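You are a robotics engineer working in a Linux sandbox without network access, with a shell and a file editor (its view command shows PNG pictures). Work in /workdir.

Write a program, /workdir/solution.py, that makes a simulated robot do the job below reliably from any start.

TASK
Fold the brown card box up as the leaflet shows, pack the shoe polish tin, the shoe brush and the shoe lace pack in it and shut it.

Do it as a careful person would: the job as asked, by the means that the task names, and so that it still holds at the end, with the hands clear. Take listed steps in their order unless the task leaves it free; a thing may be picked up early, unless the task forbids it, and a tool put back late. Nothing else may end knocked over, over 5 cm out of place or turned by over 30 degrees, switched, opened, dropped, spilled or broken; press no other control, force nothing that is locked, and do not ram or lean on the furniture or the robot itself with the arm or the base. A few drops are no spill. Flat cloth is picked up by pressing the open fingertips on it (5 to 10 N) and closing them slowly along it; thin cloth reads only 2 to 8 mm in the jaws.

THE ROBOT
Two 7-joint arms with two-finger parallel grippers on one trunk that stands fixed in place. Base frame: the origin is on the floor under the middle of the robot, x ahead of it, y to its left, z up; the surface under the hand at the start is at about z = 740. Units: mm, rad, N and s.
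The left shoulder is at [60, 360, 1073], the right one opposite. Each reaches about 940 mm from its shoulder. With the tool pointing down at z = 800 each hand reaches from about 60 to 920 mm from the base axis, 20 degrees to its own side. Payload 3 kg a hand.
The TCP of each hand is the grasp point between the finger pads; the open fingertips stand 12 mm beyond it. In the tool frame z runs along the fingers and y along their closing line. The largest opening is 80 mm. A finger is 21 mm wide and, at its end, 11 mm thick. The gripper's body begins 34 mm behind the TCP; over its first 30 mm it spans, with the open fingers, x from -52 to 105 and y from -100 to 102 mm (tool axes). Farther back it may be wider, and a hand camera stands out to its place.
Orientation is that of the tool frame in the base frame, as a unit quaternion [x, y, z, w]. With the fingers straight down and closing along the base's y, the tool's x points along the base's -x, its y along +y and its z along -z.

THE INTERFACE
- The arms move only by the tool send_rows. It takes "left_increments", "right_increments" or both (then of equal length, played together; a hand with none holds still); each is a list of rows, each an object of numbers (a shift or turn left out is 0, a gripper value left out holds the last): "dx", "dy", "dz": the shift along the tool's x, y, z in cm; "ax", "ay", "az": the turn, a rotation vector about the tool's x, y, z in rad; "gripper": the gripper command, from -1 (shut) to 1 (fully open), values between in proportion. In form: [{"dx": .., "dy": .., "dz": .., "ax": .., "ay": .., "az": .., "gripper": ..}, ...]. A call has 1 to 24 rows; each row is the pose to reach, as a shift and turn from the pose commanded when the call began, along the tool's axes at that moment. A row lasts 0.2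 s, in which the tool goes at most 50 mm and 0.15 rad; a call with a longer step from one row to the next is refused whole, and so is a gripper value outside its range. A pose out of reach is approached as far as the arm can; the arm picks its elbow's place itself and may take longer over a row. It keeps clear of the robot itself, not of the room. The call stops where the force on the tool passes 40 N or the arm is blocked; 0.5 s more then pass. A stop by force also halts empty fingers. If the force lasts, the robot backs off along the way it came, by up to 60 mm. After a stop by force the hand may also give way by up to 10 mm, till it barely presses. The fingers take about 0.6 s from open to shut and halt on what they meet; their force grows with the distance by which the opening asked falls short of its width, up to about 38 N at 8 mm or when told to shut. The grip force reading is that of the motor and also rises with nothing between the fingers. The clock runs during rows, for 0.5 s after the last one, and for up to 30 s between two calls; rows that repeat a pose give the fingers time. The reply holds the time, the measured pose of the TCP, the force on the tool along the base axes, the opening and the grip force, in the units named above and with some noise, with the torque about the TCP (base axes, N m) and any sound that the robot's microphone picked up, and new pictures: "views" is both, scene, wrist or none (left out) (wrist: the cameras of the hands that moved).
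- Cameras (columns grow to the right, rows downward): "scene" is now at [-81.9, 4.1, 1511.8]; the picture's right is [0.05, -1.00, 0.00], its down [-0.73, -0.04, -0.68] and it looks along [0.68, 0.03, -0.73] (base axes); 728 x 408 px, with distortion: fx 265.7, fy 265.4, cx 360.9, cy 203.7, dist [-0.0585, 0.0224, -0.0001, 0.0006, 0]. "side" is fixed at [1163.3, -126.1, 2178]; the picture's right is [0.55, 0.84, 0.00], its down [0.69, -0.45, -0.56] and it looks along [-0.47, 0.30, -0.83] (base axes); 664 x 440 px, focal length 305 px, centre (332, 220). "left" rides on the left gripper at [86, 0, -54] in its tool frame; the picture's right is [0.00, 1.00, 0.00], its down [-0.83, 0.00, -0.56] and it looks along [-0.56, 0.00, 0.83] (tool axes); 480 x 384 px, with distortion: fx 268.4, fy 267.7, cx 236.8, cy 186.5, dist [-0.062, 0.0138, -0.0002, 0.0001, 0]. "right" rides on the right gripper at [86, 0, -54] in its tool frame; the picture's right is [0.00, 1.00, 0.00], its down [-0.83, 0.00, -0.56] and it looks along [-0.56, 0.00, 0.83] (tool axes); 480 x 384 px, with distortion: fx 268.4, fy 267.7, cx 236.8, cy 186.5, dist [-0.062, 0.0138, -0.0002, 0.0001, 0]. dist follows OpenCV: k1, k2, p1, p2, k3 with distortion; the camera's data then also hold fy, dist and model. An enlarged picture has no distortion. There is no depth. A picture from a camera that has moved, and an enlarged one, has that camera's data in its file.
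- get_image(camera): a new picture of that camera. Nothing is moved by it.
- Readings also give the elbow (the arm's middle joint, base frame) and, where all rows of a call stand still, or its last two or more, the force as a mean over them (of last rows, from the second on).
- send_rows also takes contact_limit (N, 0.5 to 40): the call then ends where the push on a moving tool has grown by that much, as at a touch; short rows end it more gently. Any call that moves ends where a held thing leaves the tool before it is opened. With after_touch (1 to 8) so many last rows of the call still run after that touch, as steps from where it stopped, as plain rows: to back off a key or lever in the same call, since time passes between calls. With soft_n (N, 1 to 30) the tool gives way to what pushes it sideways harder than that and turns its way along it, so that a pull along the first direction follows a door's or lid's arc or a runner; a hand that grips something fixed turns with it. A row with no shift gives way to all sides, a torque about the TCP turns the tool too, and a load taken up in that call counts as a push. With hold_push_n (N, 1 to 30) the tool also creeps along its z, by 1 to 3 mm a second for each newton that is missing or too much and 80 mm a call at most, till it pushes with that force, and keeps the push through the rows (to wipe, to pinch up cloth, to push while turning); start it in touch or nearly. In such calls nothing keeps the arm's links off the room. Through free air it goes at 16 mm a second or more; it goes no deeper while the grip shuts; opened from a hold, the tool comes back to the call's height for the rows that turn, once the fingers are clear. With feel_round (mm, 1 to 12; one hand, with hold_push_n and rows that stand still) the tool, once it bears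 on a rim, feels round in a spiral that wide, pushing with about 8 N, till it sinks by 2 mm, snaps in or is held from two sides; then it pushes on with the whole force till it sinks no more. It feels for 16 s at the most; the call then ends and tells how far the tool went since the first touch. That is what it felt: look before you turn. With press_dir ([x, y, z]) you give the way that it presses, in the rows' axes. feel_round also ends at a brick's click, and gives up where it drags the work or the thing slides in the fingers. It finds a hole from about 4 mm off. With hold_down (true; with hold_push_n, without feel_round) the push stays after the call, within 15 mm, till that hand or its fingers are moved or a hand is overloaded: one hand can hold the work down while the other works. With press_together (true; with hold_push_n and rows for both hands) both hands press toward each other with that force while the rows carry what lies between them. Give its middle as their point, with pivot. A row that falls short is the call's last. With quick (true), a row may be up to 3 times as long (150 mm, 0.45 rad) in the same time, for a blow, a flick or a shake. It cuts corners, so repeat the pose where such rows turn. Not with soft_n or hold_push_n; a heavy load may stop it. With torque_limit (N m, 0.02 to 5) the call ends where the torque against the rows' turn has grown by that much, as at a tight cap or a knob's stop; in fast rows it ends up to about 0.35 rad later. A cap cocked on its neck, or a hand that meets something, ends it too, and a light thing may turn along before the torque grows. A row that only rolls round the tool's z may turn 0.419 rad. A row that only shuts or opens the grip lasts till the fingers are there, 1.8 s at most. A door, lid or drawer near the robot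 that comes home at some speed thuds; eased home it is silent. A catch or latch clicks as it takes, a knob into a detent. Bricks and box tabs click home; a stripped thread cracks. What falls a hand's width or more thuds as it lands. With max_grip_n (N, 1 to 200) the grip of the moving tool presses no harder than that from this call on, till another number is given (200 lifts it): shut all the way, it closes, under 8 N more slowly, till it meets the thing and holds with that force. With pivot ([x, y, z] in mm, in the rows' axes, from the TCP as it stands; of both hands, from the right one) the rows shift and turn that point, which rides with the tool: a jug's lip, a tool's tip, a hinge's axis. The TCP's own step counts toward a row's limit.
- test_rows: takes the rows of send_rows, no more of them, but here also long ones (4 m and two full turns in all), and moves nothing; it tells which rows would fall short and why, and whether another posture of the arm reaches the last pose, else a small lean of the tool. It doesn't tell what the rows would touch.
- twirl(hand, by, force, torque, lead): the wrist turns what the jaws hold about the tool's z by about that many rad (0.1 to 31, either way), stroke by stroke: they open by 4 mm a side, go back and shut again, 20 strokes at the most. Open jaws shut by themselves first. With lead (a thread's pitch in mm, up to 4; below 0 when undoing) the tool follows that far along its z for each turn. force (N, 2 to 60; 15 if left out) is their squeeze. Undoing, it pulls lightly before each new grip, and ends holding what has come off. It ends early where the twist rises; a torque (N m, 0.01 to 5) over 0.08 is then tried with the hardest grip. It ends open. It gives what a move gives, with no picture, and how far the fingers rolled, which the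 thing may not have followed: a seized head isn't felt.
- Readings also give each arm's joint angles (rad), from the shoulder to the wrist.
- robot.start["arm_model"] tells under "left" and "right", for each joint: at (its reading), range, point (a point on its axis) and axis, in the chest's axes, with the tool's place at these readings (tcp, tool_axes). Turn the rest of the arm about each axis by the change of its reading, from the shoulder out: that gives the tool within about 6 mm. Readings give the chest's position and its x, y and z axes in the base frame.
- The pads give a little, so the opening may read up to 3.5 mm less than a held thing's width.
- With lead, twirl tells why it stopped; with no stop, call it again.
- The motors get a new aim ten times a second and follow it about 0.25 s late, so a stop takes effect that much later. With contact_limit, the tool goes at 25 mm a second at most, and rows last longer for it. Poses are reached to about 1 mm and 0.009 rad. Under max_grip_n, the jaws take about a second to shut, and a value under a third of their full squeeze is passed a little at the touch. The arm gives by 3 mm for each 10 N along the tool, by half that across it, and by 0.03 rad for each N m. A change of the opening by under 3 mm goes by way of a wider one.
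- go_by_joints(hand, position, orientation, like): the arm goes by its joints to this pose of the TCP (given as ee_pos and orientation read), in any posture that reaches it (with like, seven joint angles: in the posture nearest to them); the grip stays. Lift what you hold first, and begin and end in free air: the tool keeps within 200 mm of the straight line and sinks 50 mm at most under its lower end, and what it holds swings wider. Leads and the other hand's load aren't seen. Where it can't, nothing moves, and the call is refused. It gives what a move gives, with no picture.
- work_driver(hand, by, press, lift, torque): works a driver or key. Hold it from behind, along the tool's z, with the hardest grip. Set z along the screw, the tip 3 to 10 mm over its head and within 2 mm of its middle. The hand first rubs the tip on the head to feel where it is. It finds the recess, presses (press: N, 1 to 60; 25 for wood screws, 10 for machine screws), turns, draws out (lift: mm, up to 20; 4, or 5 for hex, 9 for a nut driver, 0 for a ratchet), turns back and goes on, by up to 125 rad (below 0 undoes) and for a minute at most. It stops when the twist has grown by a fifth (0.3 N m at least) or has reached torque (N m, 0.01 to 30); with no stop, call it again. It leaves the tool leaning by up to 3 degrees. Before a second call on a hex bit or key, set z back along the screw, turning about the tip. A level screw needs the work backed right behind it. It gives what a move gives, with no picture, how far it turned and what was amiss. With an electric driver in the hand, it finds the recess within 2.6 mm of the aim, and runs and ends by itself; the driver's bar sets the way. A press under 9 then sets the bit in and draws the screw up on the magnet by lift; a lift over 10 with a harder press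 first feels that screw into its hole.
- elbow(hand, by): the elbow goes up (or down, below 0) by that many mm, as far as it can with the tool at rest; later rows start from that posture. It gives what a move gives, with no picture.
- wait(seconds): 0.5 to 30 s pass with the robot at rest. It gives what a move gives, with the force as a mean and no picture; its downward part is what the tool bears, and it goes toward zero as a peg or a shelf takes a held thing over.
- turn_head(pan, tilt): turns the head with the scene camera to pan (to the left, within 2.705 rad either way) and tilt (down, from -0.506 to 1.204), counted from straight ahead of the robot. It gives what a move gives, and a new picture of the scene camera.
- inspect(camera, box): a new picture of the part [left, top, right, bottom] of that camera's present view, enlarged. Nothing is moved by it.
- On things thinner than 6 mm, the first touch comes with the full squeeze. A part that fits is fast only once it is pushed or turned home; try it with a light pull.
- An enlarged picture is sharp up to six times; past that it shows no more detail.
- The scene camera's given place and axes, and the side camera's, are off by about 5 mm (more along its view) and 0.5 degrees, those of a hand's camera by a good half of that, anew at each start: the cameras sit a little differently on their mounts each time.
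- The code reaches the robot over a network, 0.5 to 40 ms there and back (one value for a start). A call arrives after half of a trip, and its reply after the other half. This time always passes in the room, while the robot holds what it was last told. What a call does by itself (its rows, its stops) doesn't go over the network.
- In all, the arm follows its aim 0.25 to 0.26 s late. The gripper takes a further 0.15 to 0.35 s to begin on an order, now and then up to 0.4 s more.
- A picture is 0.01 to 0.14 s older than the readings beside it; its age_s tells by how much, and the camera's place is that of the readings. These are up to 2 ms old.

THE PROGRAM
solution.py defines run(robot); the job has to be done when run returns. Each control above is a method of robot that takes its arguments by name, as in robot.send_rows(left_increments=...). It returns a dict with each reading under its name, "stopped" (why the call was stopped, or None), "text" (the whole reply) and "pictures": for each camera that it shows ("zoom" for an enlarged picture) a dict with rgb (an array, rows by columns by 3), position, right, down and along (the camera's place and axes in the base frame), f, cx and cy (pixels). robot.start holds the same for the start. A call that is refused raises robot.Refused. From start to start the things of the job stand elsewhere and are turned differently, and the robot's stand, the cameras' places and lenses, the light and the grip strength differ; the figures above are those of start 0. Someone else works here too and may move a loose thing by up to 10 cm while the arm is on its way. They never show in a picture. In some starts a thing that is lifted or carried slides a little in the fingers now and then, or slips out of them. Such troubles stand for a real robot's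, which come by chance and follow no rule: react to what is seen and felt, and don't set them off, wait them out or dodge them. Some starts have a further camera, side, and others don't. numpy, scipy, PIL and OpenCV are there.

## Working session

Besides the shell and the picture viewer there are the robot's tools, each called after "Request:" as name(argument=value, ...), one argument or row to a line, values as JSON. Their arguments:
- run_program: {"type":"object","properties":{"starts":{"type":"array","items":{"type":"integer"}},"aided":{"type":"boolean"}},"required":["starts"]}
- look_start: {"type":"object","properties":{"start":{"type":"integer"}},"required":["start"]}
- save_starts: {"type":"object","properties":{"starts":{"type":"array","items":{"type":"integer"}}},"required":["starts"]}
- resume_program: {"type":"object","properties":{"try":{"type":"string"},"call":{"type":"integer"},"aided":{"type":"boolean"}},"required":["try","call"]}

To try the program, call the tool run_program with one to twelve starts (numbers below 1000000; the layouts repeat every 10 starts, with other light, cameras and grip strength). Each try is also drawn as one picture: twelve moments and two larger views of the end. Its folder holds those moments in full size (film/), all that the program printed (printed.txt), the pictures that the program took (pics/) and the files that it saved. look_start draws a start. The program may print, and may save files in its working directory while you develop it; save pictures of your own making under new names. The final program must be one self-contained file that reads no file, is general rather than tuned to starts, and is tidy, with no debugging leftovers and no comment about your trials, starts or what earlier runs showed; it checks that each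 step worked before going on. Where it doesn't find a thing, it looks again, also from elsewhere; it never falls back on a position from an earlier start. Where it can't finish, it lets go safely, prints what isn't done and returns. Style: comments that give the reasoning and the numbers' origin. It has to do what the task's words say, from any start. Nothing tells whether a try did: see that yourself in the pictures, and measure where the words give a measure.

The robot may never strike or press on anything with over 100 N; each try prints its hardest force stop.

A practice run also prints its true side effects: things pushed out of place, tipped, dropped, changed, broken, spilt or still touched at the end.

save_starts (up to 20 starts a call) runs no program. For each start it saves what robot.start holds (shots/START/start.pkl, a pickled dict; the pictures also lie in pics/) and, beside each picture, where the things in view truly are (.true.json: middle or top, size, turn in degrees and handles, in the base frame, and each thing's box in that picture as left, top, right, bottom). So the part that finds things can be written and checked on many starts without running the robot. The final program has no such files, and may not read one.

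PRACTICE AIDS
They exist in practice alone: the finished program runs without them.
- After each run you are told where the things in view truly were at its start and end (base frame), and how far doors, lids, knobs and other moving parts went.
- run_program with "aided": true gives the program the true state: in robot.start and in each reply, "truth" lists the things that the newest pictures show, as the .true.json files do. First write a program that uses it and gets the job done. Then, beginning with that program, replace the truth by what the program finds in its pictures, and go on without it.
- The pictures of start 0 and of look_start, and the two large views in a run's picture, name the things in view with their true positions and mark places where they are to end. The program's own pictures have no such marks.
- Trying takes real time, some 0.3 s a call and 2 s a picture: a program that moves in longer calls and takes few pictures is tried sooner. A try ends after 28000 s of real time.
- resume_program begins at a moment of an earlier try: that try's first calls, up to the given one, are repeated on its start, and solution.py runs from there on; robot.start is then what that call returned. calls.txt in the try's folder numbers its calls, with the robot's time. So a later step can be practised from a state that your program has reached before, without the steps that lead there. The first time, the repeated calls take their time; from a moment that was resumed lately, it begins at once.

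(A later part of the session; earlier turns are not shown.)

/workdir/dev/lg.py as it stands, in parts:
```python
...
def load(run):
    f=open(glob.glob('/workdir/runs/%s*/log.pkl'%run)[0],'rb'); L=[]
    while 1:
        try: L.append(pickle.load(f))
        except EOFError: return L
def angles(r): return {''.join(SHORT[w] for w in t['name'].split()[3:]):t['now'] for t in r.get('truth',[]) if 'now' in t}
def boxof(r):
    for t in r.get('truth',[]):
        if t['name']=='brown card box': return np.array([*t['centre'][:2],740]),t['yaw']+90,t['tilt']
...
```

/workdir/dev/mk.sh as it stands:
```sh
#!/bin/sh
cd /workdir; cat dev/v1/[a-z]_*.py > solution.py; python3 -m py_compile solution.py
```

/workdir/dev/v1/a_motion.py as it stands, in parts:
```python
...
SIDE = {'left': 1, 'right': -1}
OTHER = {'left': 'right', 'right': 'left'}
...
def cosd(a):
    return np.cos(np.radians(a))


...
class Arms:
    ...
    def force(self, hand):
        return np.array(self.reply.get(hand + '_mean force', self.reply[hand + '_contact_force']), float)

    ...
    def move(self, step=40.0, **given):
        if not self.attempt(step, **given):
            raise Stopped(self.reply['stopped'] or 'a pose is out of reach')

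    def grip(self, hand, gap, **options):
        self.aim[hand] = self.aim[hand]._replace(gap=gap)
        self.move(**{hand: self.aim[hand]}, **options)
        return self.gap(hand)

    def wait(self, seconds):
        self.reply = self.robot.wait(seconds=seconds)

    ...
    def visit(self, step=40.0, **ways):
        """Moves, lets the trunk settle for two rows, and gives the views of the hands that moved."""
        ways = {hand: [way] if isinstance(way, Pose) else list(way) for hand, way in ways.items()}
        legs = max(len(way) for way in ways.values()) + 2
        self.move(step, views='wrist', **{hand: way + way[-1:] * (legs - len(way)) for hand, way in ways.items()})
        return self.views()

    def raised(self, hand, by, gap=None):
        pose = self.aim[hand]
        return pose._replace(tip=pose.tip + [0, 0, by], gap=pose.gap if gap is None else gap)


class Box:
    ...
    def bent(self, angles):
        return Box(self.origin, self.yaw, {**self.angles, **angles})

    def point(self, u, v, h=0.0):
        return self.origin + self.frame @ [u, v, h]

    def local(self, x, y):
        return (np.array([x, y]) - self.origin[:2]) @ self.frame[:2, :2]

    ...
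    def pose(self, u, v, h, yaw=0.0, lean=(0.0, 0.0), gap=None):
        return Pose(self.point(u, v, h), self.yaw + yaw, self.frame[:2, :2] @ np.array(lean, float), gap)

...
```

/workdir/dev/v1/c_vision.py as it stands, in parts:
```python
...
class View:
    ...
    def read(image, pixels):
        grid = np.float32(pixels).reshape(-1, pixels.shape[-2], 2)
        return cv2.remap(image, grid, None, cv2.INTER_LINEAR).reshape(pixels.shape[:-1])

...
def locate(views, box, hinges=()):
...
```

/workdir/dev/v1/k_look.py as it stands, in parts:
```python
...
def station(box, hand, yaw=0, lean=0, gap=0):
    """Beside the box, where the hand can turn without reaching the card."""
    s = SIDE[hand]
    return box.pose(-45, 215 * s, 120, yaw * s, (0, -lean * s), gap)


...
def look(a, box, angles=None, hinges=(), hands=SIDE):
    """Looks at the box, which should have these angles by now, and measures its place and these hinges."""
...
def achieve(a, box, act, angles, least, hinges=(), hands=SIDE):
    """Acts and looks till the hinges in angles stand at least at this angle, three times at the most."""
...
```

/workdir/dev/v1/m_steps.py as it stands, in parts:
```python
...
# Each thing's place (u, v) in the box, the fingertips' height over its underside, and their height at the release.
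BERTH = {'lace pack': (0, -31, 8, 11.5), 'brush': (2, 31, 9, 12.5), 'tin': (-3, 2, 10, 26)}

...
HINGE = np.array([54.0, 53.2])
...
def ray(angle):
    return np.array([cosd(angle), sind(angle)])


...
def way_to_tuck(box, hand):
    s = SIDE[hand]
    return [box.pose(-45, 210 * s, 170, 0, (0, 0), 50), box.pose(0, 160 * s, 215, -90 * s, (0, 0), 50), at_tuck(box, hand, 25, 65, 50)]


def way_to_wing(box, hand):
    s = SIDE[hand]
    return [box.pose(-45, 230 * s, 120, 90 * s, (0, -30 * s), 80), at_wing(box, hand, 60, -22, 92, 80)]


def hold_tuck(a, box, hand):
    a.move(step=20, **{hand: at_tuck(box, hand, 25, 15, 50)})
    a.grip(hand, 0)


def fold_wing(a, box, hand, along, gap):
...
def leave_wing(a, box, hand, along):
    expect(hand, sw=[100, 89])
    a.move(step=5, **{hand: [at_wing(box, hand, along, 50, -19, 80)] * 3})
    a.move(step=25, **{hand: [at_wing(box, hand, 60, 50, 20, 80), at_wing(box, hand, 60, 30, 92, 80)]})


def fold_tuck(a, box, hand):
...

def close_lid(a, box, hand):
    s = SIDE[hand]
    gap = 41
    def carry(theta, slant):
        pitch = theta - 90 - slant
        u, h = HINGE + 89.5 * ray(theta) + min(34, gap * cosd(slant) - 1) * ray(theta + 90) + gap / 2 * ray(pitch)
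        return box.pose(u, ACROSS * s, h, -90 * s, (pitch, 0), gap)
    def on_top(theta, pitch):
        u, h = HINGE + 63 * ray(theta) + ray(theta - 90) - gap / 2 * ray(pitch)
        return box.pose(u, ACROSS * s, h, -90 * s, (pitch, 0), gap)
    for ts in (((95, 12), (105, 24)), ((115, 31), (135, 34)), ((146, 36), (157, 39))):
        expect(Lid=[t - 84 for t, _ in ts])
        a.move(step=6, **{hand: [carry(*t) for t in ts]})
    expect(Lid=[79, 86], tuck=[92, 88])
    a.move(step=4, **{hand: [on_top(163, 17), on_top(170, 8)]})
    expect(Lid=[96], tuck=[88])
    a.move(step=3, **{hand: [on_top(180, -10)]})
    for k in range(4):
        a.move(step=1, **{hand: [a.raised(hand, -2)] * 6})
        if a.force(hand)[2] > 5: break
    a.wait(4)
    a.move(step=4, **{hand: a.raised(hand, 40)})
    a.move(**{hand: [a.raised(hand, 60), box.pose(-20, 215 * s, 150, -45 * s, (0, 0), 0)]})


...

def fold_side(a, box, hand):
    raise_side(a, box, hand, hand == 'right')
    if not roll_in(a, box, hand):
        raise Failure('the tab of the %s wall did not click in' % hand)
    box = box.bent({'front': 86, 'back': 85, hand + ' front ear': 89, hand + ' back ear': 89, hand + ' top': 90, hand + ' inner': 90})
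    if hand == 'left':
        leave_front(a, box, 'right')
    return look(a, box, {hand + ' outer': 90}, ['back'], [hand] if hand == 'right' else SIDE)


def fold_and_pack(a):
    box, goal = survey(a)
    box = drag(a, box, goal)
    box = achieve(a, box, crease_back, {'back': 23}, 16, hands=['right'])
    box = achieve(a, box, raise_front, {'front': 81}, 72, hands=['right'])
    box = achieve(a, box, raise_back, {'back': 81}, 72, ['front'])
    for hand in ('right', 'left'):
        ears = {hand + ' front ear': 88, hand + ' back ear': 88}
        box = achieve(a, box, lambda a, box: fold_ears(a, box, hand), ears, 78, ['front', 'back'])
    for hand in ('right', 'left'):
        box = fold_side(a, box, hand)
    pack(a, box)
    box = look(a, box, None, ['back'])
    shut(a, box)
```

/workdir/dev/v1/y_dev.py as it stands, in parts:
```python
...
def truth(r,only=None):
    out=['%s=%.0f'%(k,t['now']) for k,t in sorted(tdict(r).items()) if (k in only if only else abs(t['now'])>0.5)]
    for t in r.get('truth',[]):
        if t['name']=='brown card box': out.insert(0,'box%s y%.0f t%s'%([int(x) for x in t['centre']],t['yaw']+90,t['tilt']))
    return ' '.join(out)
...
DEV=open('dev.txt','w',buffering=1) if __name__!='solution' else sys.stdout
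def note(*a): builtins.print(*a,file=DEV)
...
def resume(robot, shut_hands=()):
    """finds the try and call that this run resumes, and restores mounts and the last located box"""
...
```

```bash
cd /workdir; for s in 0 2 4 7; do echo == $s; grep spot runs/052_start$s/dev.txt | cut -c1-150; done; python3 dev/lg.py 052_start4 166 182 things; python3 dev/lg.py 052_start0 186 216 things
```

```text
== 0
[170] spot lace pack r [ 738.  -252.4   87. ] [ 145.6 -273.4] true ([736.0, -251.0, 749.0], -92.0)
[173] spot lace pack r [ 736.2 -247.6   87. ] [ 143.8 -268.6] true ([736.0, -251.0, 749.0], -92.0)
[182] spot lace pack r [593.2 -10.  179. ] [  0.2 -31.3] true ([590.0, -10.0, 751.0], 180.0)
[182] spot brush r None None true ([641.0, -268.0, 751.0], -54.0)
[183] spot brush r [ 640.5 -268.2  126. ] [  48.1 -289.4] true ([641.0, -268.0, 751.0], -54.0)
[186] spot brush r [ 639.6 -266.7  126. ] [  47.3 -287.9] true ([641.0, -268.0, 751.0], -54.0)
[196] spot brush r [597.8  54.3   0. ] [ 4.6 33. ] true ([593.0, 54.0, 753.0], 180.0)
[196] spot tin r None None true ([605.0, 292.0, 749.0], -121.0)
[197] spot tin r None None true ([605.0, 292.0, 749.0], -121.0)
[197] spot tin l [606. 293.   0.] [ 12.3 271.7] true ([605.0, 292.0, 749.0], -121.0)
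[206] spot tin l [606. 292.   0.] [ 12.3 270.7] true ([605.0, 292.0, 749.0], -121.0)
[215] spot tin l [592.  26.   0.] [-1.1  4.7] true ([590.0, 26.0, 751.0], -121.0)
== 2
[165] spot lace pack r [ 732.5 -313.7  102. ] [ 132.1 -316.7] true ([732.0, -312.0, 749.0], -77.0)
[168] spot lace pack r [ 731.  -308.5  104. ] [ 130.8 -311.4] true ([732.0, -312.0, 749.0], -77.0)
[178] spot lace pack r [592.8 -32.3   2. ] [  0.5 -31.4] true ([589.0, -31.0, 751.0], -178.0)
[178] spot brush r None None true ([610.0, -318.0, 751.0], -91.0)
[179] spot brush r [ 609.1 -318.3   90. ] [   8.6 -317.8] true ([610.0, -318.0, 751.0], -91.0)
[182] spot brush r [ 609.8 -315.3   88. ] [   9.4 -314.8] true ([610.0, -318.0, 751.0], -91.0)
[192] spot brush r [595.4  30.8   2. ] [ 4.9 31.5] true ([590.0, 31.0, 753.0], -178.0)
[192] spot tin r None None true ([667.0, 319.0, 749.0], -68.0)
[193] spot tin r None None true ([667.0, 319.0, 749.0], -68.0)
[193] spot tin l [667. 319.   0.] [ 84.6 317.6] true ([667.0, 319.0, 749.0], -68.0)
[202] spot tin l [667. 319.   0.] [ 84.6 317.6] true ([667.0, 319.0, 749.0], -68.0)
[211] spot tin l [589.   4.   0.] [-2.3  5. ] true ([589.0, 4.0, 751.0], -68.0)
== 4
[165] spot lace pack r [ 726.8 -289.3   89. ] [ 116.1 -300.4] true ([725.0, -288.0, 749.0], -90.0)
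[168] spot lace pack r [ 724.9 -284.8   90. ] [ 114.4 -295.9] true ([725.0, -288.0, 749.0], -90.0)
[177] spot lace pack r [600.3 -23.1   2. ] [  3.5 -28. ] true ([596.0, -23.0, 751.0], -177.0)
[177] spot brush r None None true ([627.0, -278.0, 751.0], -88.0)
[178] spot brush r [ 627.1 -278.    93. ] [  17.1 -284. ] true ([627.0, -278.0, 751.0], -88.0)
[181] spot brush r [ 627.2 -275.6   92. ] [  17.4 -281.6] true ([627.0, -278.0, 751.0], -88.0)
[191] spot brush r [599.3  35.9   2. ] [ 5.6 30.9] true ([594.0, 36.0, 753.0], -177.0)
[191] spot tin r None None true ([640.0, 306.0, 749.0], -111.0)
[192] spot tin r None None true ([640.0, 306.0, 749.0], -111.0)
[192] spot tin l [641. 307.   0.] [ 61.3 299.5] true ([640.0, 306.0, 749.0], -111.0)
[201] spot tin l [641. 306.   0.] [ 61.2 298.5] true ([640.0, 306.0, 749.0], -111.0)
[210] spot tin l [593.  10.   0.] [-2.   5.4] true ([592.0, 9.0, 751.0], -110.0)
== 7
[162] spot lace pack r [ 737.6 -329.5   88. ] [ 139.  -341.2] true ([736.0, -328.0, 749.0], -91.0)
[165] spot lace pack r [ 736.1 -324.4   89. ] [ 137.7 -336.1] true ([736.0, -328.0, 749.0], -91.0)
[174] spot lace pack r [592.  -21.9   1. ] [ -0.2 -30.7] true ([589.0, -22.0, 751.0], -179.0)
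[174] spot brush r None None true ([623.0, -312.0, 751.0], -101.0)
[175] spot brush r [ 622.  -311.4   81. ] [  23.8 -320.7] true ([623.0, -312.0, 751.0], -101.0)
[178] spot brush r [ 623.4 -309.2   79. ] [  25.3 -318.6] true ([623.0, -312.0, 751.0], -101.0)
[188] spot brush r [596.5  41.3   2. ] [ 5.6 32.4] true ([591.0, 41.0, 753.0], -179.0)
[188] spot tin r None None true ([669.0, 330.0, 749.0], -91.0)
[189] spot tin r None None true ([669.0, 330.0, 749.0], -91.0)
[189] spot tin l [668. 330.   0.] [ 83.1 319.6] true ([669.0, 330.0, 749.0], -91.0)
[198] spot tin l [668. 330.   0.] [ 83.1 319.6] true ([669.0, 330.0, 749.0], -91.0)
[207] spot tin l [591.  11.   0.] [-0.5  2.3] true ([590.0, 11.0, 751.0], -91.0)
166 pack:7 L-45,259,120 g0 R-45,-216,120 g0 | box595,5 y3 pol[ 61. 298.   9.]/-114 bru[  17. -284.   11.]/-91 lac[ 114. -299.    9.]/-93
167 pick:6 R-45,-215,120 g80 | box595,5 y3 pol[ 61. 298.   9.]/-114 bru[  17. -284.   11.]/-91 lac[ 114. -299.    9.]/-93
168 pick:8 R116,-303,69 g80 | box595,5 y3 pol[ 61. 298.   9.]/-114 bru[  17. -284.   11.]/-91 lac[ 114. -299.    9.]/-93
169 pick:14 R115,-299,32 g50 | box595,5 y3 pol[ 61. 298.   9.]/-114 bru[  17. -284.   11.]/-91 lac[ 114. -299.    9.]/-93
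170 pick:15 R114,-298,8 g50 | box595,5 y3 pol[ 61. 298.   9.]/-114 bru[  17. -284.   11.]/-91 lac[ 114. -299.    9.]/-93
171 pick:15 R114,-299,8 g28 | box595,5 y3 pol[ 61. 298.   9.]/-114 bru[  17. -284.   11.]/-91 lac[ 114. -299.    9.]/-93
172 put_in:7 R-2,-32,85 g28 | box595,5 y3 pol[ 61. 298.   9.]/-114 bru[  17. -284.   11.]/-91 lac[ -2. -29.  11.]/-180
173 put_in:10 R-2,-32,70 g0 | box595,5 y3 pol[ 61. 298.   9.]/-114 bru[  17. -284.   11.]/-91 lac[ -2. -29.  11.]/-180 STOP
174 put_in:11 R-3,-31,20 g0 | box595,5 y3 pol[ 61. 298.   9.]/-114 bru[  17. -284.   11.]/-91 lac[ -0. -28.  11.]/-180 STOP
175 put_in:17 R-3,-31,20 g38 | box595,5 y3 pol[ 61. 298.   9.]/-114 bru[  17. -284.   11.]/-91 lac[ -0. -28.  11.]/-180
176 put_in:18 R-4,-31,100 g38 | box595,5 y3 pol[ 61. 298.   9.]/-114 bru[  17. -284.   11.]/-91 lac[ -0. -28.  11.]/-180
177 put_in:19 R-4,-32,100 g80 | box595,5 y3 pol[ 61. 298.   9.]/-114 bru[  17. -284.   11.]/-91 lac[ -0. -28.  11.]/-180
178 find:6 L-44,124,170 g0 R-45,-126,169 g0 | box595,5 y3 pol[ 61. 298.   9.]/-114 bru[  17. -284.   11.]/-91 lac[ -0. -28.  11.]/-180
179 pack:7 L-45,259,120 g0 R-45,-217,120 g0 | box595,5 y3 pol[ 61. 298.   9.]/-114 bru[  17. -284.   11.]/-91 lac[ -0. -28.  11.]/-180
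180 pick:6 R-45,-217,120 g80 | box595,5 y3 pol[ 61. 298.   9.]/-114 bru[  17. -284.   11.]/-91 lac[ -0. -28.  11.]/-180
181 pick:8 R18,-290,69 g80 | box595,5 y3 pol[ 61. 298.   9.]/-114 bru[  17. -284.   11.]/-91 lac[ -0. -28.  11.]/-180
182 pick:14 R17,-287,32 g46 | box595,5 y3 pol[ 61. 298.   9.]/-114 bru[  17. -284.   11.]/-91 lac[ -0. -28.  11.]/-180
186 pick:8 R51,-293,69 g80 | box593,21 y0 pol[ 12. 271.   9.]/-121 bru[  48. -289.   11.]/-54 lac[ -3. -31.  11.]/180
187 pick:14 R50,-291,32 g46 | box593,21 y0 pol[ 12. 271.   9.]/-121 bru[  48. -289.   11.]/-54 lac[ -3. -31.  11.]/180
188 pick:15 R50,-292,9 g46 | box593,21 y0 pol[ 12. 271.   9.]/-121 bru[  48. -289.   11.]/-54 lac[ -3. -31.  11.]/180
189 pick:15 R50,-292,9 g26 | box593,21 y0 pol[ 12. 271.   9.]/-121 bru[  48. -289.   11.]/-54 lac[ -3. -31.  11.]/180
190 put_in:7 R-7,-133,85 g26 | box593,21 y0 pol[ 12. 271.   9.]/-121 bru[  -4. -133.   87.]/180 lac[ -3. -31.  11.]/180
191 put_in:7 R-2,32,85 g26 | box593,21 y0 pol[ 12. 271.   9.]/-121 bru[ 1. 32. 88.]/180 lac[ -3. -31.  11.]/180
192 put_in:10 R-3,32,70 g26 | box593,21 y0 pol[ 12. 271.   9.]/-121 bru[ 0. 32. 73.]/180 lac[ -3. -31.  11.]/180
193 put_in:11 R-2,33,15 g26 | box593,21 y0 pol[ 12. 271.   9.]/-121 bru[ 1. 33. 18.]/180 lac[ -3. -30.  11.]/179 STOP
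194 put_in:17 R-2,32,15 F-1,-0,3 g34 | box592,21 y0 pol[ 13. 271.   9.]/-121 bru[ 1. 33. 13.]/180 lac[ -3. -30.  11.]/179
195 put_in:18 R-3,31,99 g34 | box592,21 y0 pol[ 13. 271.   9.]/-121 bru[ 1. 33. 13.]/180 lac[ -3. -30.  11.]/180
196 put_in:19 R-2,32,99 g80 | box592,21 y0 pol[ 13. 271.   9.]/-121 bru[ 1. 33. 13.]/180 lac[ -3. -30.  11.]/180
197 find:6 L-43,126,169 g0 R-43,-124,173 g0 | box592,21 y0 pol[ 13. 271.   9.]/-121 bru[ 1. 33. 13.]/180 lac[ -3. -30.  11.]/180
198 pack:7 L-43,217,121 g0 R-44,-259,121 g0 | box592,21 y0 pol[ 13. 271.   9.]/-121 bru[ 1. 33. 13.]/180 lac[ -3. -30.  11.]/180
199 make_room:2 L-2,1,76 g0 | box592,21 y0 pol[ 13. 271.   9.]/-121 bru[ 1. 33. 13.]/180 lac[ -3. -30.  11.]/180
200 make_room:3 L-3,2,35 g0 | box592,21 y0 pol[ 13. 271.   9.]/-121 bru[ 1. 33. 13.]/180 lac[ -3. -30.  11.]/180
201 make_room:4 L-3,2,14 g0 | box592,21 y0 pol[ 13. 271.   9.]/-121 bru[ 1. 33. 13.]/180 lac[ -3. -30.  11.]/180
202 make_room:5 L-3,2,13 g36 | box592,21 y0 pol[ 13. 271.   9.]/-121 bru[ 1. 48. 13.]/-179 lac[ -3. -45.  11.]/177
203 make_room:6 L-3,2,13 g20 | box592,21 y0 pol[ 13. 271.   9.]/-121 bru[ 1. 48. 13.]/-179 lac[ -3. -45.  11.]/177
204 make_room:7 L-3,3,102 g80 | box592,21 y0 pol[ 13. 271.   9.]/-121 bru[ 1. 48. 13.]/-179 lac[ -3. -45.  11.]/177
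205 pick:6 L-43,216,120 g80 | box592,21 y0 pol[ 13. 271.   9.]/-121 bru[ 1. 48. 13.]/-179 lac[ -3. -45.  11.]/177
206 pick:8 L13,274,71 g80 | box592,21 y0 pol[ 13. 271.   9.]/-121 bru[ 1. 48. 13.]/-179 lac[ -3. -45.  11.]/177
207 pick:14 L13,271,32 g70 | box592,21 y0 pol[ 13. 271.   9.]/-121 bru[ 1. 48. 13.]/-179 lac[ -3. -45.  11.]/177
208 pick:15 L14,271,11 g70 | box592,21 y0 pol[ 13. 271.   9.]/-121 bru[ 1. 48. 13.]/-179 lac[ -3. -45.  11.]/177
209 pick:15 L14,271,11 g48 | box592,21 y0 pol[ 13. 271.  10.]/-121 bru[ 1. 48. 13.]/-179 lac[ -3. -45.  11.]/177
210 put_in:7 L-2,2,84 g48 | box592,21 y0 pol[-2.  2. 83.]/-122 bru[ 1. 48. 13.]/-179 lac[ -3. -45.  11.]/177
211 put_in:10 L-2,2,71 g48 | box592,21 y0 pol[-3.  2. 69.]/-122 bru[ 1. 48. 13.]/-179 lac[ -3. -45.  11.]/177
212 put_in:11 L-2,2,27 g48 | box592,21 y0 pol[-3.  2. 26.]/-122 bru[ 1. 48. 13.]/-179 lac[ -3. -45.  11.]/177 STOP
213 put_in:17 L-2,-6,27 g58 | box592,29 y0 pol[-2. -3. 11.]/-121 bru[ 0. 48. 13.]/-179 lac[ -2. -47.  11.]/178
214 put_in:18 L-2,-5,100 g58 | box592,29 y0 pol[-2. -3. 11.]/-121 bru[ 0. 48. 13.]/-179 lac[ -2. -47.  11.]/178
215 put_in:19 L-2,-5,100 g80 | box592,29 y0 pol[-2. -3. 11.]/-121 bru[ 0. 48. 13.]/-179 lac[ -2. -47.  11.]/178
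216 look:5 L-45,116,171 g0 R-46,-131,169 g0 | box592,29 y0 pol[-2. -3. 11.]/-121 bru[ 0. 48. 13.]/-179 lac[ -2. -47.  11.]/178
```

```bash
cd /workdir; cat > /tmp/d.py <<'E'
import sys,glob; sys.path.insert(0,'/workdir/dev'); import lg, numpy as np
for run in sys.argv[1:]:
    L=lg.load(run); b0=None; out=[]; seen=0
    for n,name,c,kw,r in L:
        if c[0].startswith('hold_tuck:1'): seen+=1
        if seen>=2:
            b=lg.boxof(r); A=lg.angles(r)
            if b is None: continue
            if b0 is None: b0=b
            d=b[0]-b0[0]
            if c[0].split(':')[0] in('fold_tuck','close_lid','leave_wing','fold_wing') : out.append('%s %.0f,%.0f,%.0f T%.0f w%.0f'%(c[0].replace('fold_','').replace('close_','').replace('leave_wing','lv'),d[0],d[1],b[1]-b0[1],A.get('tuck',0),A.get('RLidw',0)))
    print(run,' | '.join(out[2:13]))
E
python3 /tmp/d.py 051_start9 052_start0 052_start2 052_start4 052_start5 052_start7; cat dev/chk.py | head -70; cat /tmp/c.py | head -30
```

```text
051_start9 wing:6 -1,1,0 T1 w152 | tuck:5 -1,2,-1 T40 w152 | tuck:6 0,2,0 T30 w151 | tuck:8 0,2,0 T30 w151 | tuck:10 -3,5,-3 T101 w153 | tuck:11 1,3,-1 T99 w152 | lv:2 1,4,-1 T100 w89 | lv:3 1,4,-1 T99 w89 | lid:12 1,4,-1 T102 w89 | lid:12 1,4,-1 T112 w89 | lid:12 7,4,0 T104 w89
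052_start0 wing:6 -2,0,0 T1 w153 | tuck:5 -3,1,0 T42 w153 | tuck:6 0,1,0 T31 w152 | tuck:8 1,1,0 T31 w152 | tuck:10 -1,4,-3 T98 w153 | tuck:11 3,3,-2 T98 w153 | lv:2 1,4,-4 T98 w89 | lv:3 1,4,-4 T98 w89 | lid:12 1,3,-4 T101 w89 | lid:12 1,3,-3 T107 w89 | lid:12 7,4,0 T98 w89
052_start2 wing:6 -2,1,0 T1 w150 | tuck:5 -4,1,0 T40 w152 | tuck:6 -3,1,0 T30 w151 | tuck:8 -2,1,0 T30 w151 | tuck:10 -4,4,-3 T100 w151 | tuck:11 0,3,-1 T98 w150 | lv:2 0,3,-1 T99 w90 | lv:3 0,4,-1 T98 w90 | lid:12 0,3,-1 T102 w90 | lid:12 -1,3,-1 T111 w90 | lid:12 3,4,0 T106 w89
052_start4 wing:6 0,0,0 T1 w151 | tuck:5 -2,2,0 T40 w151 | tuck:6 -2,2,0 T30 w150 | tuck:8 -1,2,0 T30 w150 | tuck:10 -4,5,-4 T100 w150 | tuck:11 1,3,-1 T99 w149 | lv:2 0,4,-2 T99 w89 | lv:3 0,4,-2 T99 w89 | lid:12 0,4,-2 T103 w89 | lid:12 -1,3,-1 T110 w89 | lid:12 5,5,0 T102 w89
052_start5 wing:6 0,0,0 T1 w152 | tuck:5 -2,1,0 T41 w151 | tuck:6 -2,1,0 T30 w150 | tuck:8 -1,1,0 T30 w150 | tuck:10 -2,4,-4 T99 w151 | tuck:11 2,3,-2 T100 w150 | lv:2 0,5,-3 T100 w89 | lv:3 0,5,-3 T99 w88 | lid:12 0,4,-3 T102 w88 | lid:12 -1,4,-2 T113 w88 | lid:12 4,5,0 T108 w88
052_start7 wing:6 -2,0,0 T1 w152 | tuck:5 -4,1,0 T41 w155 | tuck:6 -3,3,0 T30 w154 | tuck:8 -2,8,-1 T30 w148 | tuck:10 -1,13,-5 T98 w141 | tuck:11 5,15,-5 T97 w138 | lv:2 4,15,-6 T98 w90 | lv:3 4,15,-6 T97 w89 | lid:12 3,13,-5 T101 w89 | lid:12 3,12,-4 T104 w89 | lid:12 7,13,-2 T96 w89
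"""offline clearance checker: exec step code with a fake robot; expect(...) gives hinge angles (lists = per leg of next move)"""
import glob,numpy as np,cv2,sys
src=''.join(open(f).read() for f in sorted(glob.glob('/workdir/dev/v1/[a-x]_*.py')))
G={}; exec(src,G)
globals().update({k:v for k,v in G.items() if not k.startswith('__')})
AB={'fW':'front','bW':'back','Lid':'lid','tuck':'tuck'}
for S,n in(('L','left'),('R','right')):
    AB.update({S+'fE':n+' front ear',S+'bE':n+' back ear',S+'oW':n+' outer',S+'Wt':n+' top',S+'iW':n+' inner',S+'w':n+' wing'})
BA={v:k for k,v in AB.items()}; BA['base']='base'
PTS={}
for n,(p,_,_,o) in PANELS.items():
    o=np.array(o,float); g=np.mgrid[o[:,0].min():o[:,0].max():4,o[:,1].min():o[:,1].max():4].reshape(2,-1).T
    g=[q for q in g if cv2.pointPolygonTest(o.astype(np.float32),tuple(map(float,q)),False)>0]
    for a,b in zip(o,np.roll(o,-1,0)): g+=list(np.linspace(a,b,int(np.linalg.norm(b-a)/1.5)+2))
    PTS[n]=np.c_[np.array(g),np.zeros(len(g))]
def boxes(g):
    B={'body':((-33,-104,-110),(33,104,-45)),'block':((-52,-17,-95),(-27,17,-56)),'cam':((72,-15,-88),(105,15,-56)),'arm':((31,-10,-90),(105,10,-70)),'link7':((-48,-48,-230),(48,90,-110))}
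    for s,nm in((1,'+'),(-1,'-')):
        for k,(t,z0,z1) in enumerate([(10.2,-18,0),(14,-23,-20),(19,-29,-26),(25,-46,-34)]):
            y=sorted([s*g/2,s*(g/2+t)]); B[('tip' if k==0 else 'root%d'%k)+nm]=((-10.5,y[0],z0),(10.5,y[1],z1))
    return B
LAST=[0]; STATE={}; NEXT={}; TAG=['']; BOX=[None]; LIM=[4]; FING=[1.5]
def expect(hand=None,**kw):
    for k,v in kw.items():
        if k[0] in 'so' and hand: k={'left':'L','right':'R'}[hand if k[0]=='s' else OTHER[hand]]+k[1:]
        if isinstance(v,(list,tuple)): NEXT[AB[k]]=list(v)
        else: STATE[AB[k]]=v
def clear(pose,state,out,hand,where):
    box=BOX[0]; R=box.frame.T@axes(pose); t=box.frame.T@(pose.tip-box.origin); F=folded(state); B=boxes(pose.gap or 0)
    for bn,(lo,hi) in B.items():
        c=np.array([[x,y,z] for x in(lo[0],hi[0]) for y in(lo[1],hi[1]) for z in(lo[2],hi[2])])@R.T+t
        k=(hand,bn.rstrip('123+-') if 'root' in bn else bn,'table'); d=c[:,2].min()
        if d<out.get(k,(99,))[0]: out[k]=(d,where)
    for n,P in PTS.items():
        Q=(P@F[n][0].T+F[n][1]-t)@R
        if np.abs(Q-[0,0,-100]).max(1).min()>140: continue
        for bn,(lo,hi) in B.items():
            q=np.maximum(np.array(lo)-Q,Q-np.array(hi)); d=(np.linalg.norm(np.maximum(q,0),axis=1)+np.minimum(q.max(1),0)).min()-1
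            k=(hand,bn.rstrip('123+-') if 'root' in bn else bn,BA[n])
            if d<out.get(k,(99,))[0]: out[k]=(d,where)
def hands(p,q,out,where):
    if np.linalg.norm(p.tip-q.tip)>330: return
    for an,(lo,hi) in boxes(p.gap or 0).items():
        if an[:3] in('tip','roo'): continue
        P=np.stack(np.meshgrid(*[np.linspace(l,h,max(2,int((h-l)/12))) for l,h in zip(lo,hi)]),-1).reshape(-1,3)
        Q=(P@axes(p).T+p.tip-q.tip)@axes(q)
        for bn,(l2,h2) in boxes(q.gap or 0).items():
            e=np.maximum(np.array(l2)-Q,Q-np.array(h2)); d=(np.linalg.norm(np.maximum(e,0),axis=1)+np.minimum(e.max(1),0)).min()-10
            k=('H','hand','hand-10')
            if d<out.get(k,(99,))[0]: out[k]=(d,where+an+'/'+bn)
class Fake(Arms):
    def __init__(s,aim): s.aim=aim; s.robot=s; s.n=0; s.reply={'stopped':None,'text':''}
    def wait(s,*a,**k): return s.reply
    def views(s): return [None]
    def force(s,h): return np.array([0,0,30.])
    def gap(s,h): return s.aim[h].gap
    def measured(s,h,gap=None): return s.aim[h]
    def grip(s,h,gap,**k): s.move(**{h:s.aim[h]._replace(gap=gap)}); return gap
    def attempt(s,step=40,**given):
        import inspect
        fr=[f for f in inspect.stack()[1:] if f.function not in('grip','press','move','visit')][0]
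        ways={h:([w] if isinstance(w,Pose) else list(w)) for h,w in given.items() if h in SIDE}; out={}
        legs=max(map(len,ways.values()))
        for leg in range(legs):
            new={**STATE,**{k:v[min(leg,len(v)-1)] for k,v in NEXT.items()}}
            old=dict(s.aim)
            for h,w in ways.items():
                goal=w[min(leg,len(w)-1)]; n=min(8,s.steps(s.aim[h],goal,6))
                for k in range(1,n+1):
                    st={q:STATE.get(q,0)+(new[q]-STATE.get(q,0))*k/n for q in new}
import sys; sys.path.insert(0,'/workdir/dev')
from chk import *
box=Box([584,15,740],0)
FING[0]=-7
def T(t): print('==',t)
a=env(box)
a.aim={h:box.pose(0,150*s,150,gap=0) for h,s in SIDE.items()}
T('crease'); G['crease_back'](a,box); expect(bW=23)
lk=lambda:[a.move(right=[G['station'](box,'right'),p(box,'right')]) for p in (G['lookout'],G['flank'])]
T('look'); lk()
T('front'); G['raise_front'](a,box); expect(fW=81); T('look'); lk()
T('back'); G['raise_back'](a,box.bent({'back':23}))
T('look'); [a.move(**{h:[G['station'](box,h),p(box,h)] for h in SIDE}) for p in (G['lookout'],G['flank'])]
T('back2'); expect(bW=66); G['raise_back'](a,box.bent({'back':66}))
```

```bash
cd /workdir; cp dev/v1/m_steps.py dev/m_steps_052.py; cp dev/v1/z_run.py dev/z_run_full.py
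python3 - <<'E'
p='/workdir/dev/v1/m_steps.py'; s=open(p).read()
i=s.index('def close_lid'); j=s.index('def fold_side')
new='''def recentred(a, box, hand):
    """The other hand looks how far the box has slid along u where this hand holds the lid."""
    views = a.visit(**{OTHER[hand]: a.aim[OTHER[hand]]})
    found, share = locate(views, box.bent({'right wing': 89, 'tuck': 99}))
    across = found.local(*a.aim[hand].tip[:2])[1]
    slid = box.local(*found.point(HINGE[0], across)[:2])[0] - HINGE[0]
    return Box(box.point(slid * (share > 0.6), 0), box.yaw, box.angles)


CARRY = [(95, 12, 41, 0), (105, 24, 41, 0), (115, 31, 41, 0), (135, 34, 41, 0), (146, 36, 39.5, 1.5), (150, 37, 38.5, 2.3), (157, 39, 38, 3)]


def close_lid(a, box, hand):
    s = SIDE[hand]
    def carry(theta, slant, gap, deeper):
        pitch = theta - 90 - slant
        u, h = HINGE + (89.5 - deeper) * ray(theta) + min(34, gap * cosd(slant) - 1) * ray(theta + 90) + gap / 2 * ray(pitch)
        return box.pose(u, 0, h, -90 * s, (pitch, 0), gap)
    def on_top(theta, pitch, gap=41):
        u, h = HINGE + 63 * ray(theta) + ray(theta - 90) - gap / 2 * ray(pitch)
        return box.pose(u, 0, h, -90 * s, (pitch, 0), gap)
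    a.move(step=6, **{hand: [carry(*t) for t in CARRY[:2]]})
    for t in CARRY[2:]:
        a.move(step=6, **{hand: carry(*t)})
        if t[0] in (135, 150): a.visit(right=a.aim['right'])
    a.move(step=4, **{hand: [on_top(163, 17), on_top(170, 8)]})
    a.move(step=3, **{hand: [on_top(180, -10)]})
    for k in range(4):
        a.move(step=1, **{hand: [a.raised(hand, -2)] * 6})
        if a.force(hand)[2] > 5: break
    a.wait(4)
    a.move(step=4, **{hand: a.raised(hand, 40)})
    a.move(**{hand: [a.raised(hand, 60), box.pose(-20, 215 * s, 150, -45 * s, (0, 0), 0)]})


def first_wing(a, box):
    a.move(right=[station(box, 'right')] + way_to_tuck(box, 'right'), left=[station(box, 'left')] + way_to_wing(box, 'left'))
    hold_tuck(a, box, 'right')
    fold_wing(a, box, 'left', 60, 8.5)
    leave_wing(a, box, 'left', 60)
    a.grip('right', 50)
    a.move(right=way_to_tuck(box, 'right')[::-1], left=[a.aim['left']] + way_to_wing(box, 'left')[::-1])


def shut(a, box):
    a.move(left=[station(box, 'left')] + way_to_tuck(box, 'left'), right=[station(box, 'right')] + way_to_wing(box, 'right'))
    hold_tuck(a, box, 'left')
    fold_wing(a, box, 'right', 40, 13)
    fold_tuck(a, box, 'left')
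    leave_wing(a, box, 'right', 40)
    box = recentred(a, box, 'left')
    close_lid(a, box, 'left')
    return look(a, box.bent({'right wing': 90, 'tuck': 88, 'back': 90}), {'lid': 90})


'''
s=s[:i]+new+s[j:]
s=s.replace("""    box = look(a, box, None, ['back'])
    shut(a, box)""","""    box = look(a, box, None, ['back'])
    box = achieve(a, box, first_wing, {'left wing': 90}, 76, ['back'])
    shut(a, box)""")
s=s.replace("'tin': (-3, 2, 10, 26)","'tin': (-3, 2, 10, 28.5)")
open(p,'w').write(s)
E
cat > dev/v1/z_run.py <<'E'

def run(robot):
    a,box,n=resume(robot)
    try:
        box=shut(a,box)
        a.wait(10); note(truth(a.reply))
    except Failure as e:
        print('FAIL',a.robot.n,e)
        import traceback; traceback.print_exc(file=DEV)
E
sh dev/mk.sh; sed -n '218,223p' runs/052_start7/calls.txt | cut -c1-150
```

```text
218 488.3 s send_rows
219 492.6 s send_rows
220 496.8 s send_rows
221 504.9 s send_rows
222 507.2 s send_rows
223 508.4 s send_rows
```

Request:
resume_program(
  try="052_start7",
  call=220,
  aided=true,
)

```text
start 7: the program ran to its end; ended at 584 s after 33 calls; force stops 0; side effects: none; picture: runs/053_start7/film.png
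truly, at the start (base frame, mm): brown card box middle [633.0, -49.0, 741.0], turned -105.0 degrees; shoe polish tin middle [669.0, 330.0, 749.0], turned -91.0 degrees; brown card box inside top [637.0, -50.0, 742.0], turned -105.0 degrees; shoe brush middle [623.0, -312.0, 751.0], turned -101.0 degrees; shoe lace pack middle [736.0, -328.0, 749.0], turned -91.0 degrees; brown card box right inner wall middle [592.0, -206.0, 741.0], turned to -0.0 degrees (shut 90.0, open 0.0); brown card box right wall top middle [599.0, -180.0, 741.0], turned to -0.0 degrees (shut 90.0, open 0.0); brown card box right outer wall middle [606.0, -152.0, 741.0], turned to -0.0 degrees (shut 90.0, open 0.0); brown card box right front ear middle [538.0, -126.0, 741.0], turned to -0.0 degrees (shut 90.0, open 0.0); brown card box right back ear middle [679.0, -163.0, 741.0], turned to 0.0 degrees (shut 90.0, open 0.0); brown card box left inner wall middle [674.0, 109.0, 741.0], turned to -0.0 degrees (shut 90.0, open 0.0); brown card box left wall top middle [667.0, 82.0, 741.0], turned to -0.0 degrees (shut 90.0, open 0.0); brown card box left front ear middle [588.0, 66.0, 741.0], turned to -0.0 degrees (shut 90.0, open 0.0); brown card box left outer wall middle [660.0, 55.0, 741.0], turned to -0.0 degrees (shut 90.0, open 0.0); brown card box right lid wing middle [754.0, -175.0, 741.0], turned to 0.0 degrees (shut 90.0, open 0.0); brown card box front wall middle [561.0, -30.0, 741.0], turned to 0.0 degrees (shut 90.0, open 0.0)
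truly, at the end (base frame, mm): brown card box middle [599.0, 11.0, 741.0], turned -90.0 degrees; shoe polish tin middle [599.0, 13.0, 751.0], turned -92.0 degrees; brown card box inside top [603.0, 11.0, 742.0], turned -90.0 degrees; shoe brush middle [601.0, 61.0, 753.0], turned -179.0 degrees; shoe lace pack middle [594.0, -33.0, 751.0], turned -179.0 degrees; brown card box right wall top middle [600.0, -68.0, 794.0], turned to 78.5 degrees (shut 90.0, open 0.0); brown card box left wall top middle [599.0, 90.0, 793.0], turned to 90.4 degrees (shut 90.0, open 0.0); brown card box left front ear middle [568.0, 89.0, 768.0], turned to 89.3 degrees (shut 90.0, open 0.0); brown card box right front ear middle [569.0, -68.0, 768.0], turned to 89.4 degrees (shut 90.0, open 0.0); brown card box left lid wing middle [599.0, 84.0, 772.0], turned to 88.8 degrees (shut 90.0, open 0.0); brown card box right lid wing middle [600.0, -62.0, 772.0], turned to 89.8 degrees (shut 90.0, open 0.0); brown card box left outer wall middle [599.0, 92.0, 767.0], turned to 89.5 degrees (shut 90.0, open 0.0); brown card box right outer wall middle [600.0, -70.0, 767.0], turned to 89.6 degrees (shut 90.0, open 0.0); brown card box right inner wall middle [600.0, -65.0, 769.0], turned to 100.5 degrees (shut 90.0, open 0.0); brown card box left inner wall middle [599.0, 87.0, 768.0], turned to 88.7 degrees (shut 90.0, open 0.0); brown card box right back ear middle [627.0, -67.0, 765.0], turned to 89.4 degrees (shut 90.0, open 0.0)
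truly, parts that move: brown card box right inner wall turns from 90 (shut) to 0 (open) degrees: -0 at the start, -0 to 110.5 on the way, 100.5 at the end; brown card box right wall top turns from 90 (shut) to 0 (open) degrees: -0 at the start, -0.4 to 81.5 on the way, 78.5 at the end; brown card box right outer wall turns from 90 (shut) to 0 (open) degrees: -0 at the start, -2 to 90.9 on the way, 89.6 at the end; brown card box right front ear turns from 90 (shut) to 0 (open) degrees: -0 at the start, -1.3 to 154.7 on the way, 89.4 at the end; brown card box right back ear turns from 90 (shut) to 0 (open) degrees: 0 at the start, -1.1 to 152.4 on the way, 89.4 at the end; brown card box left inner wall turns from 90 (shut) to 0 (open) degrees: -0 at the start, -0 to 106 on the way, 88.7 at the end; brown card box left wall top turns from 90 (shut) to 0 (open) degrees: -0 at the start, -0.2 to 92.4 on the way, 90.4 at the end; brown card box left front ear turns from 90 (shut) to 0 (open) degrees: -0 at the start, -1.3 to 155.5 on the way, 89.3 at the end
```

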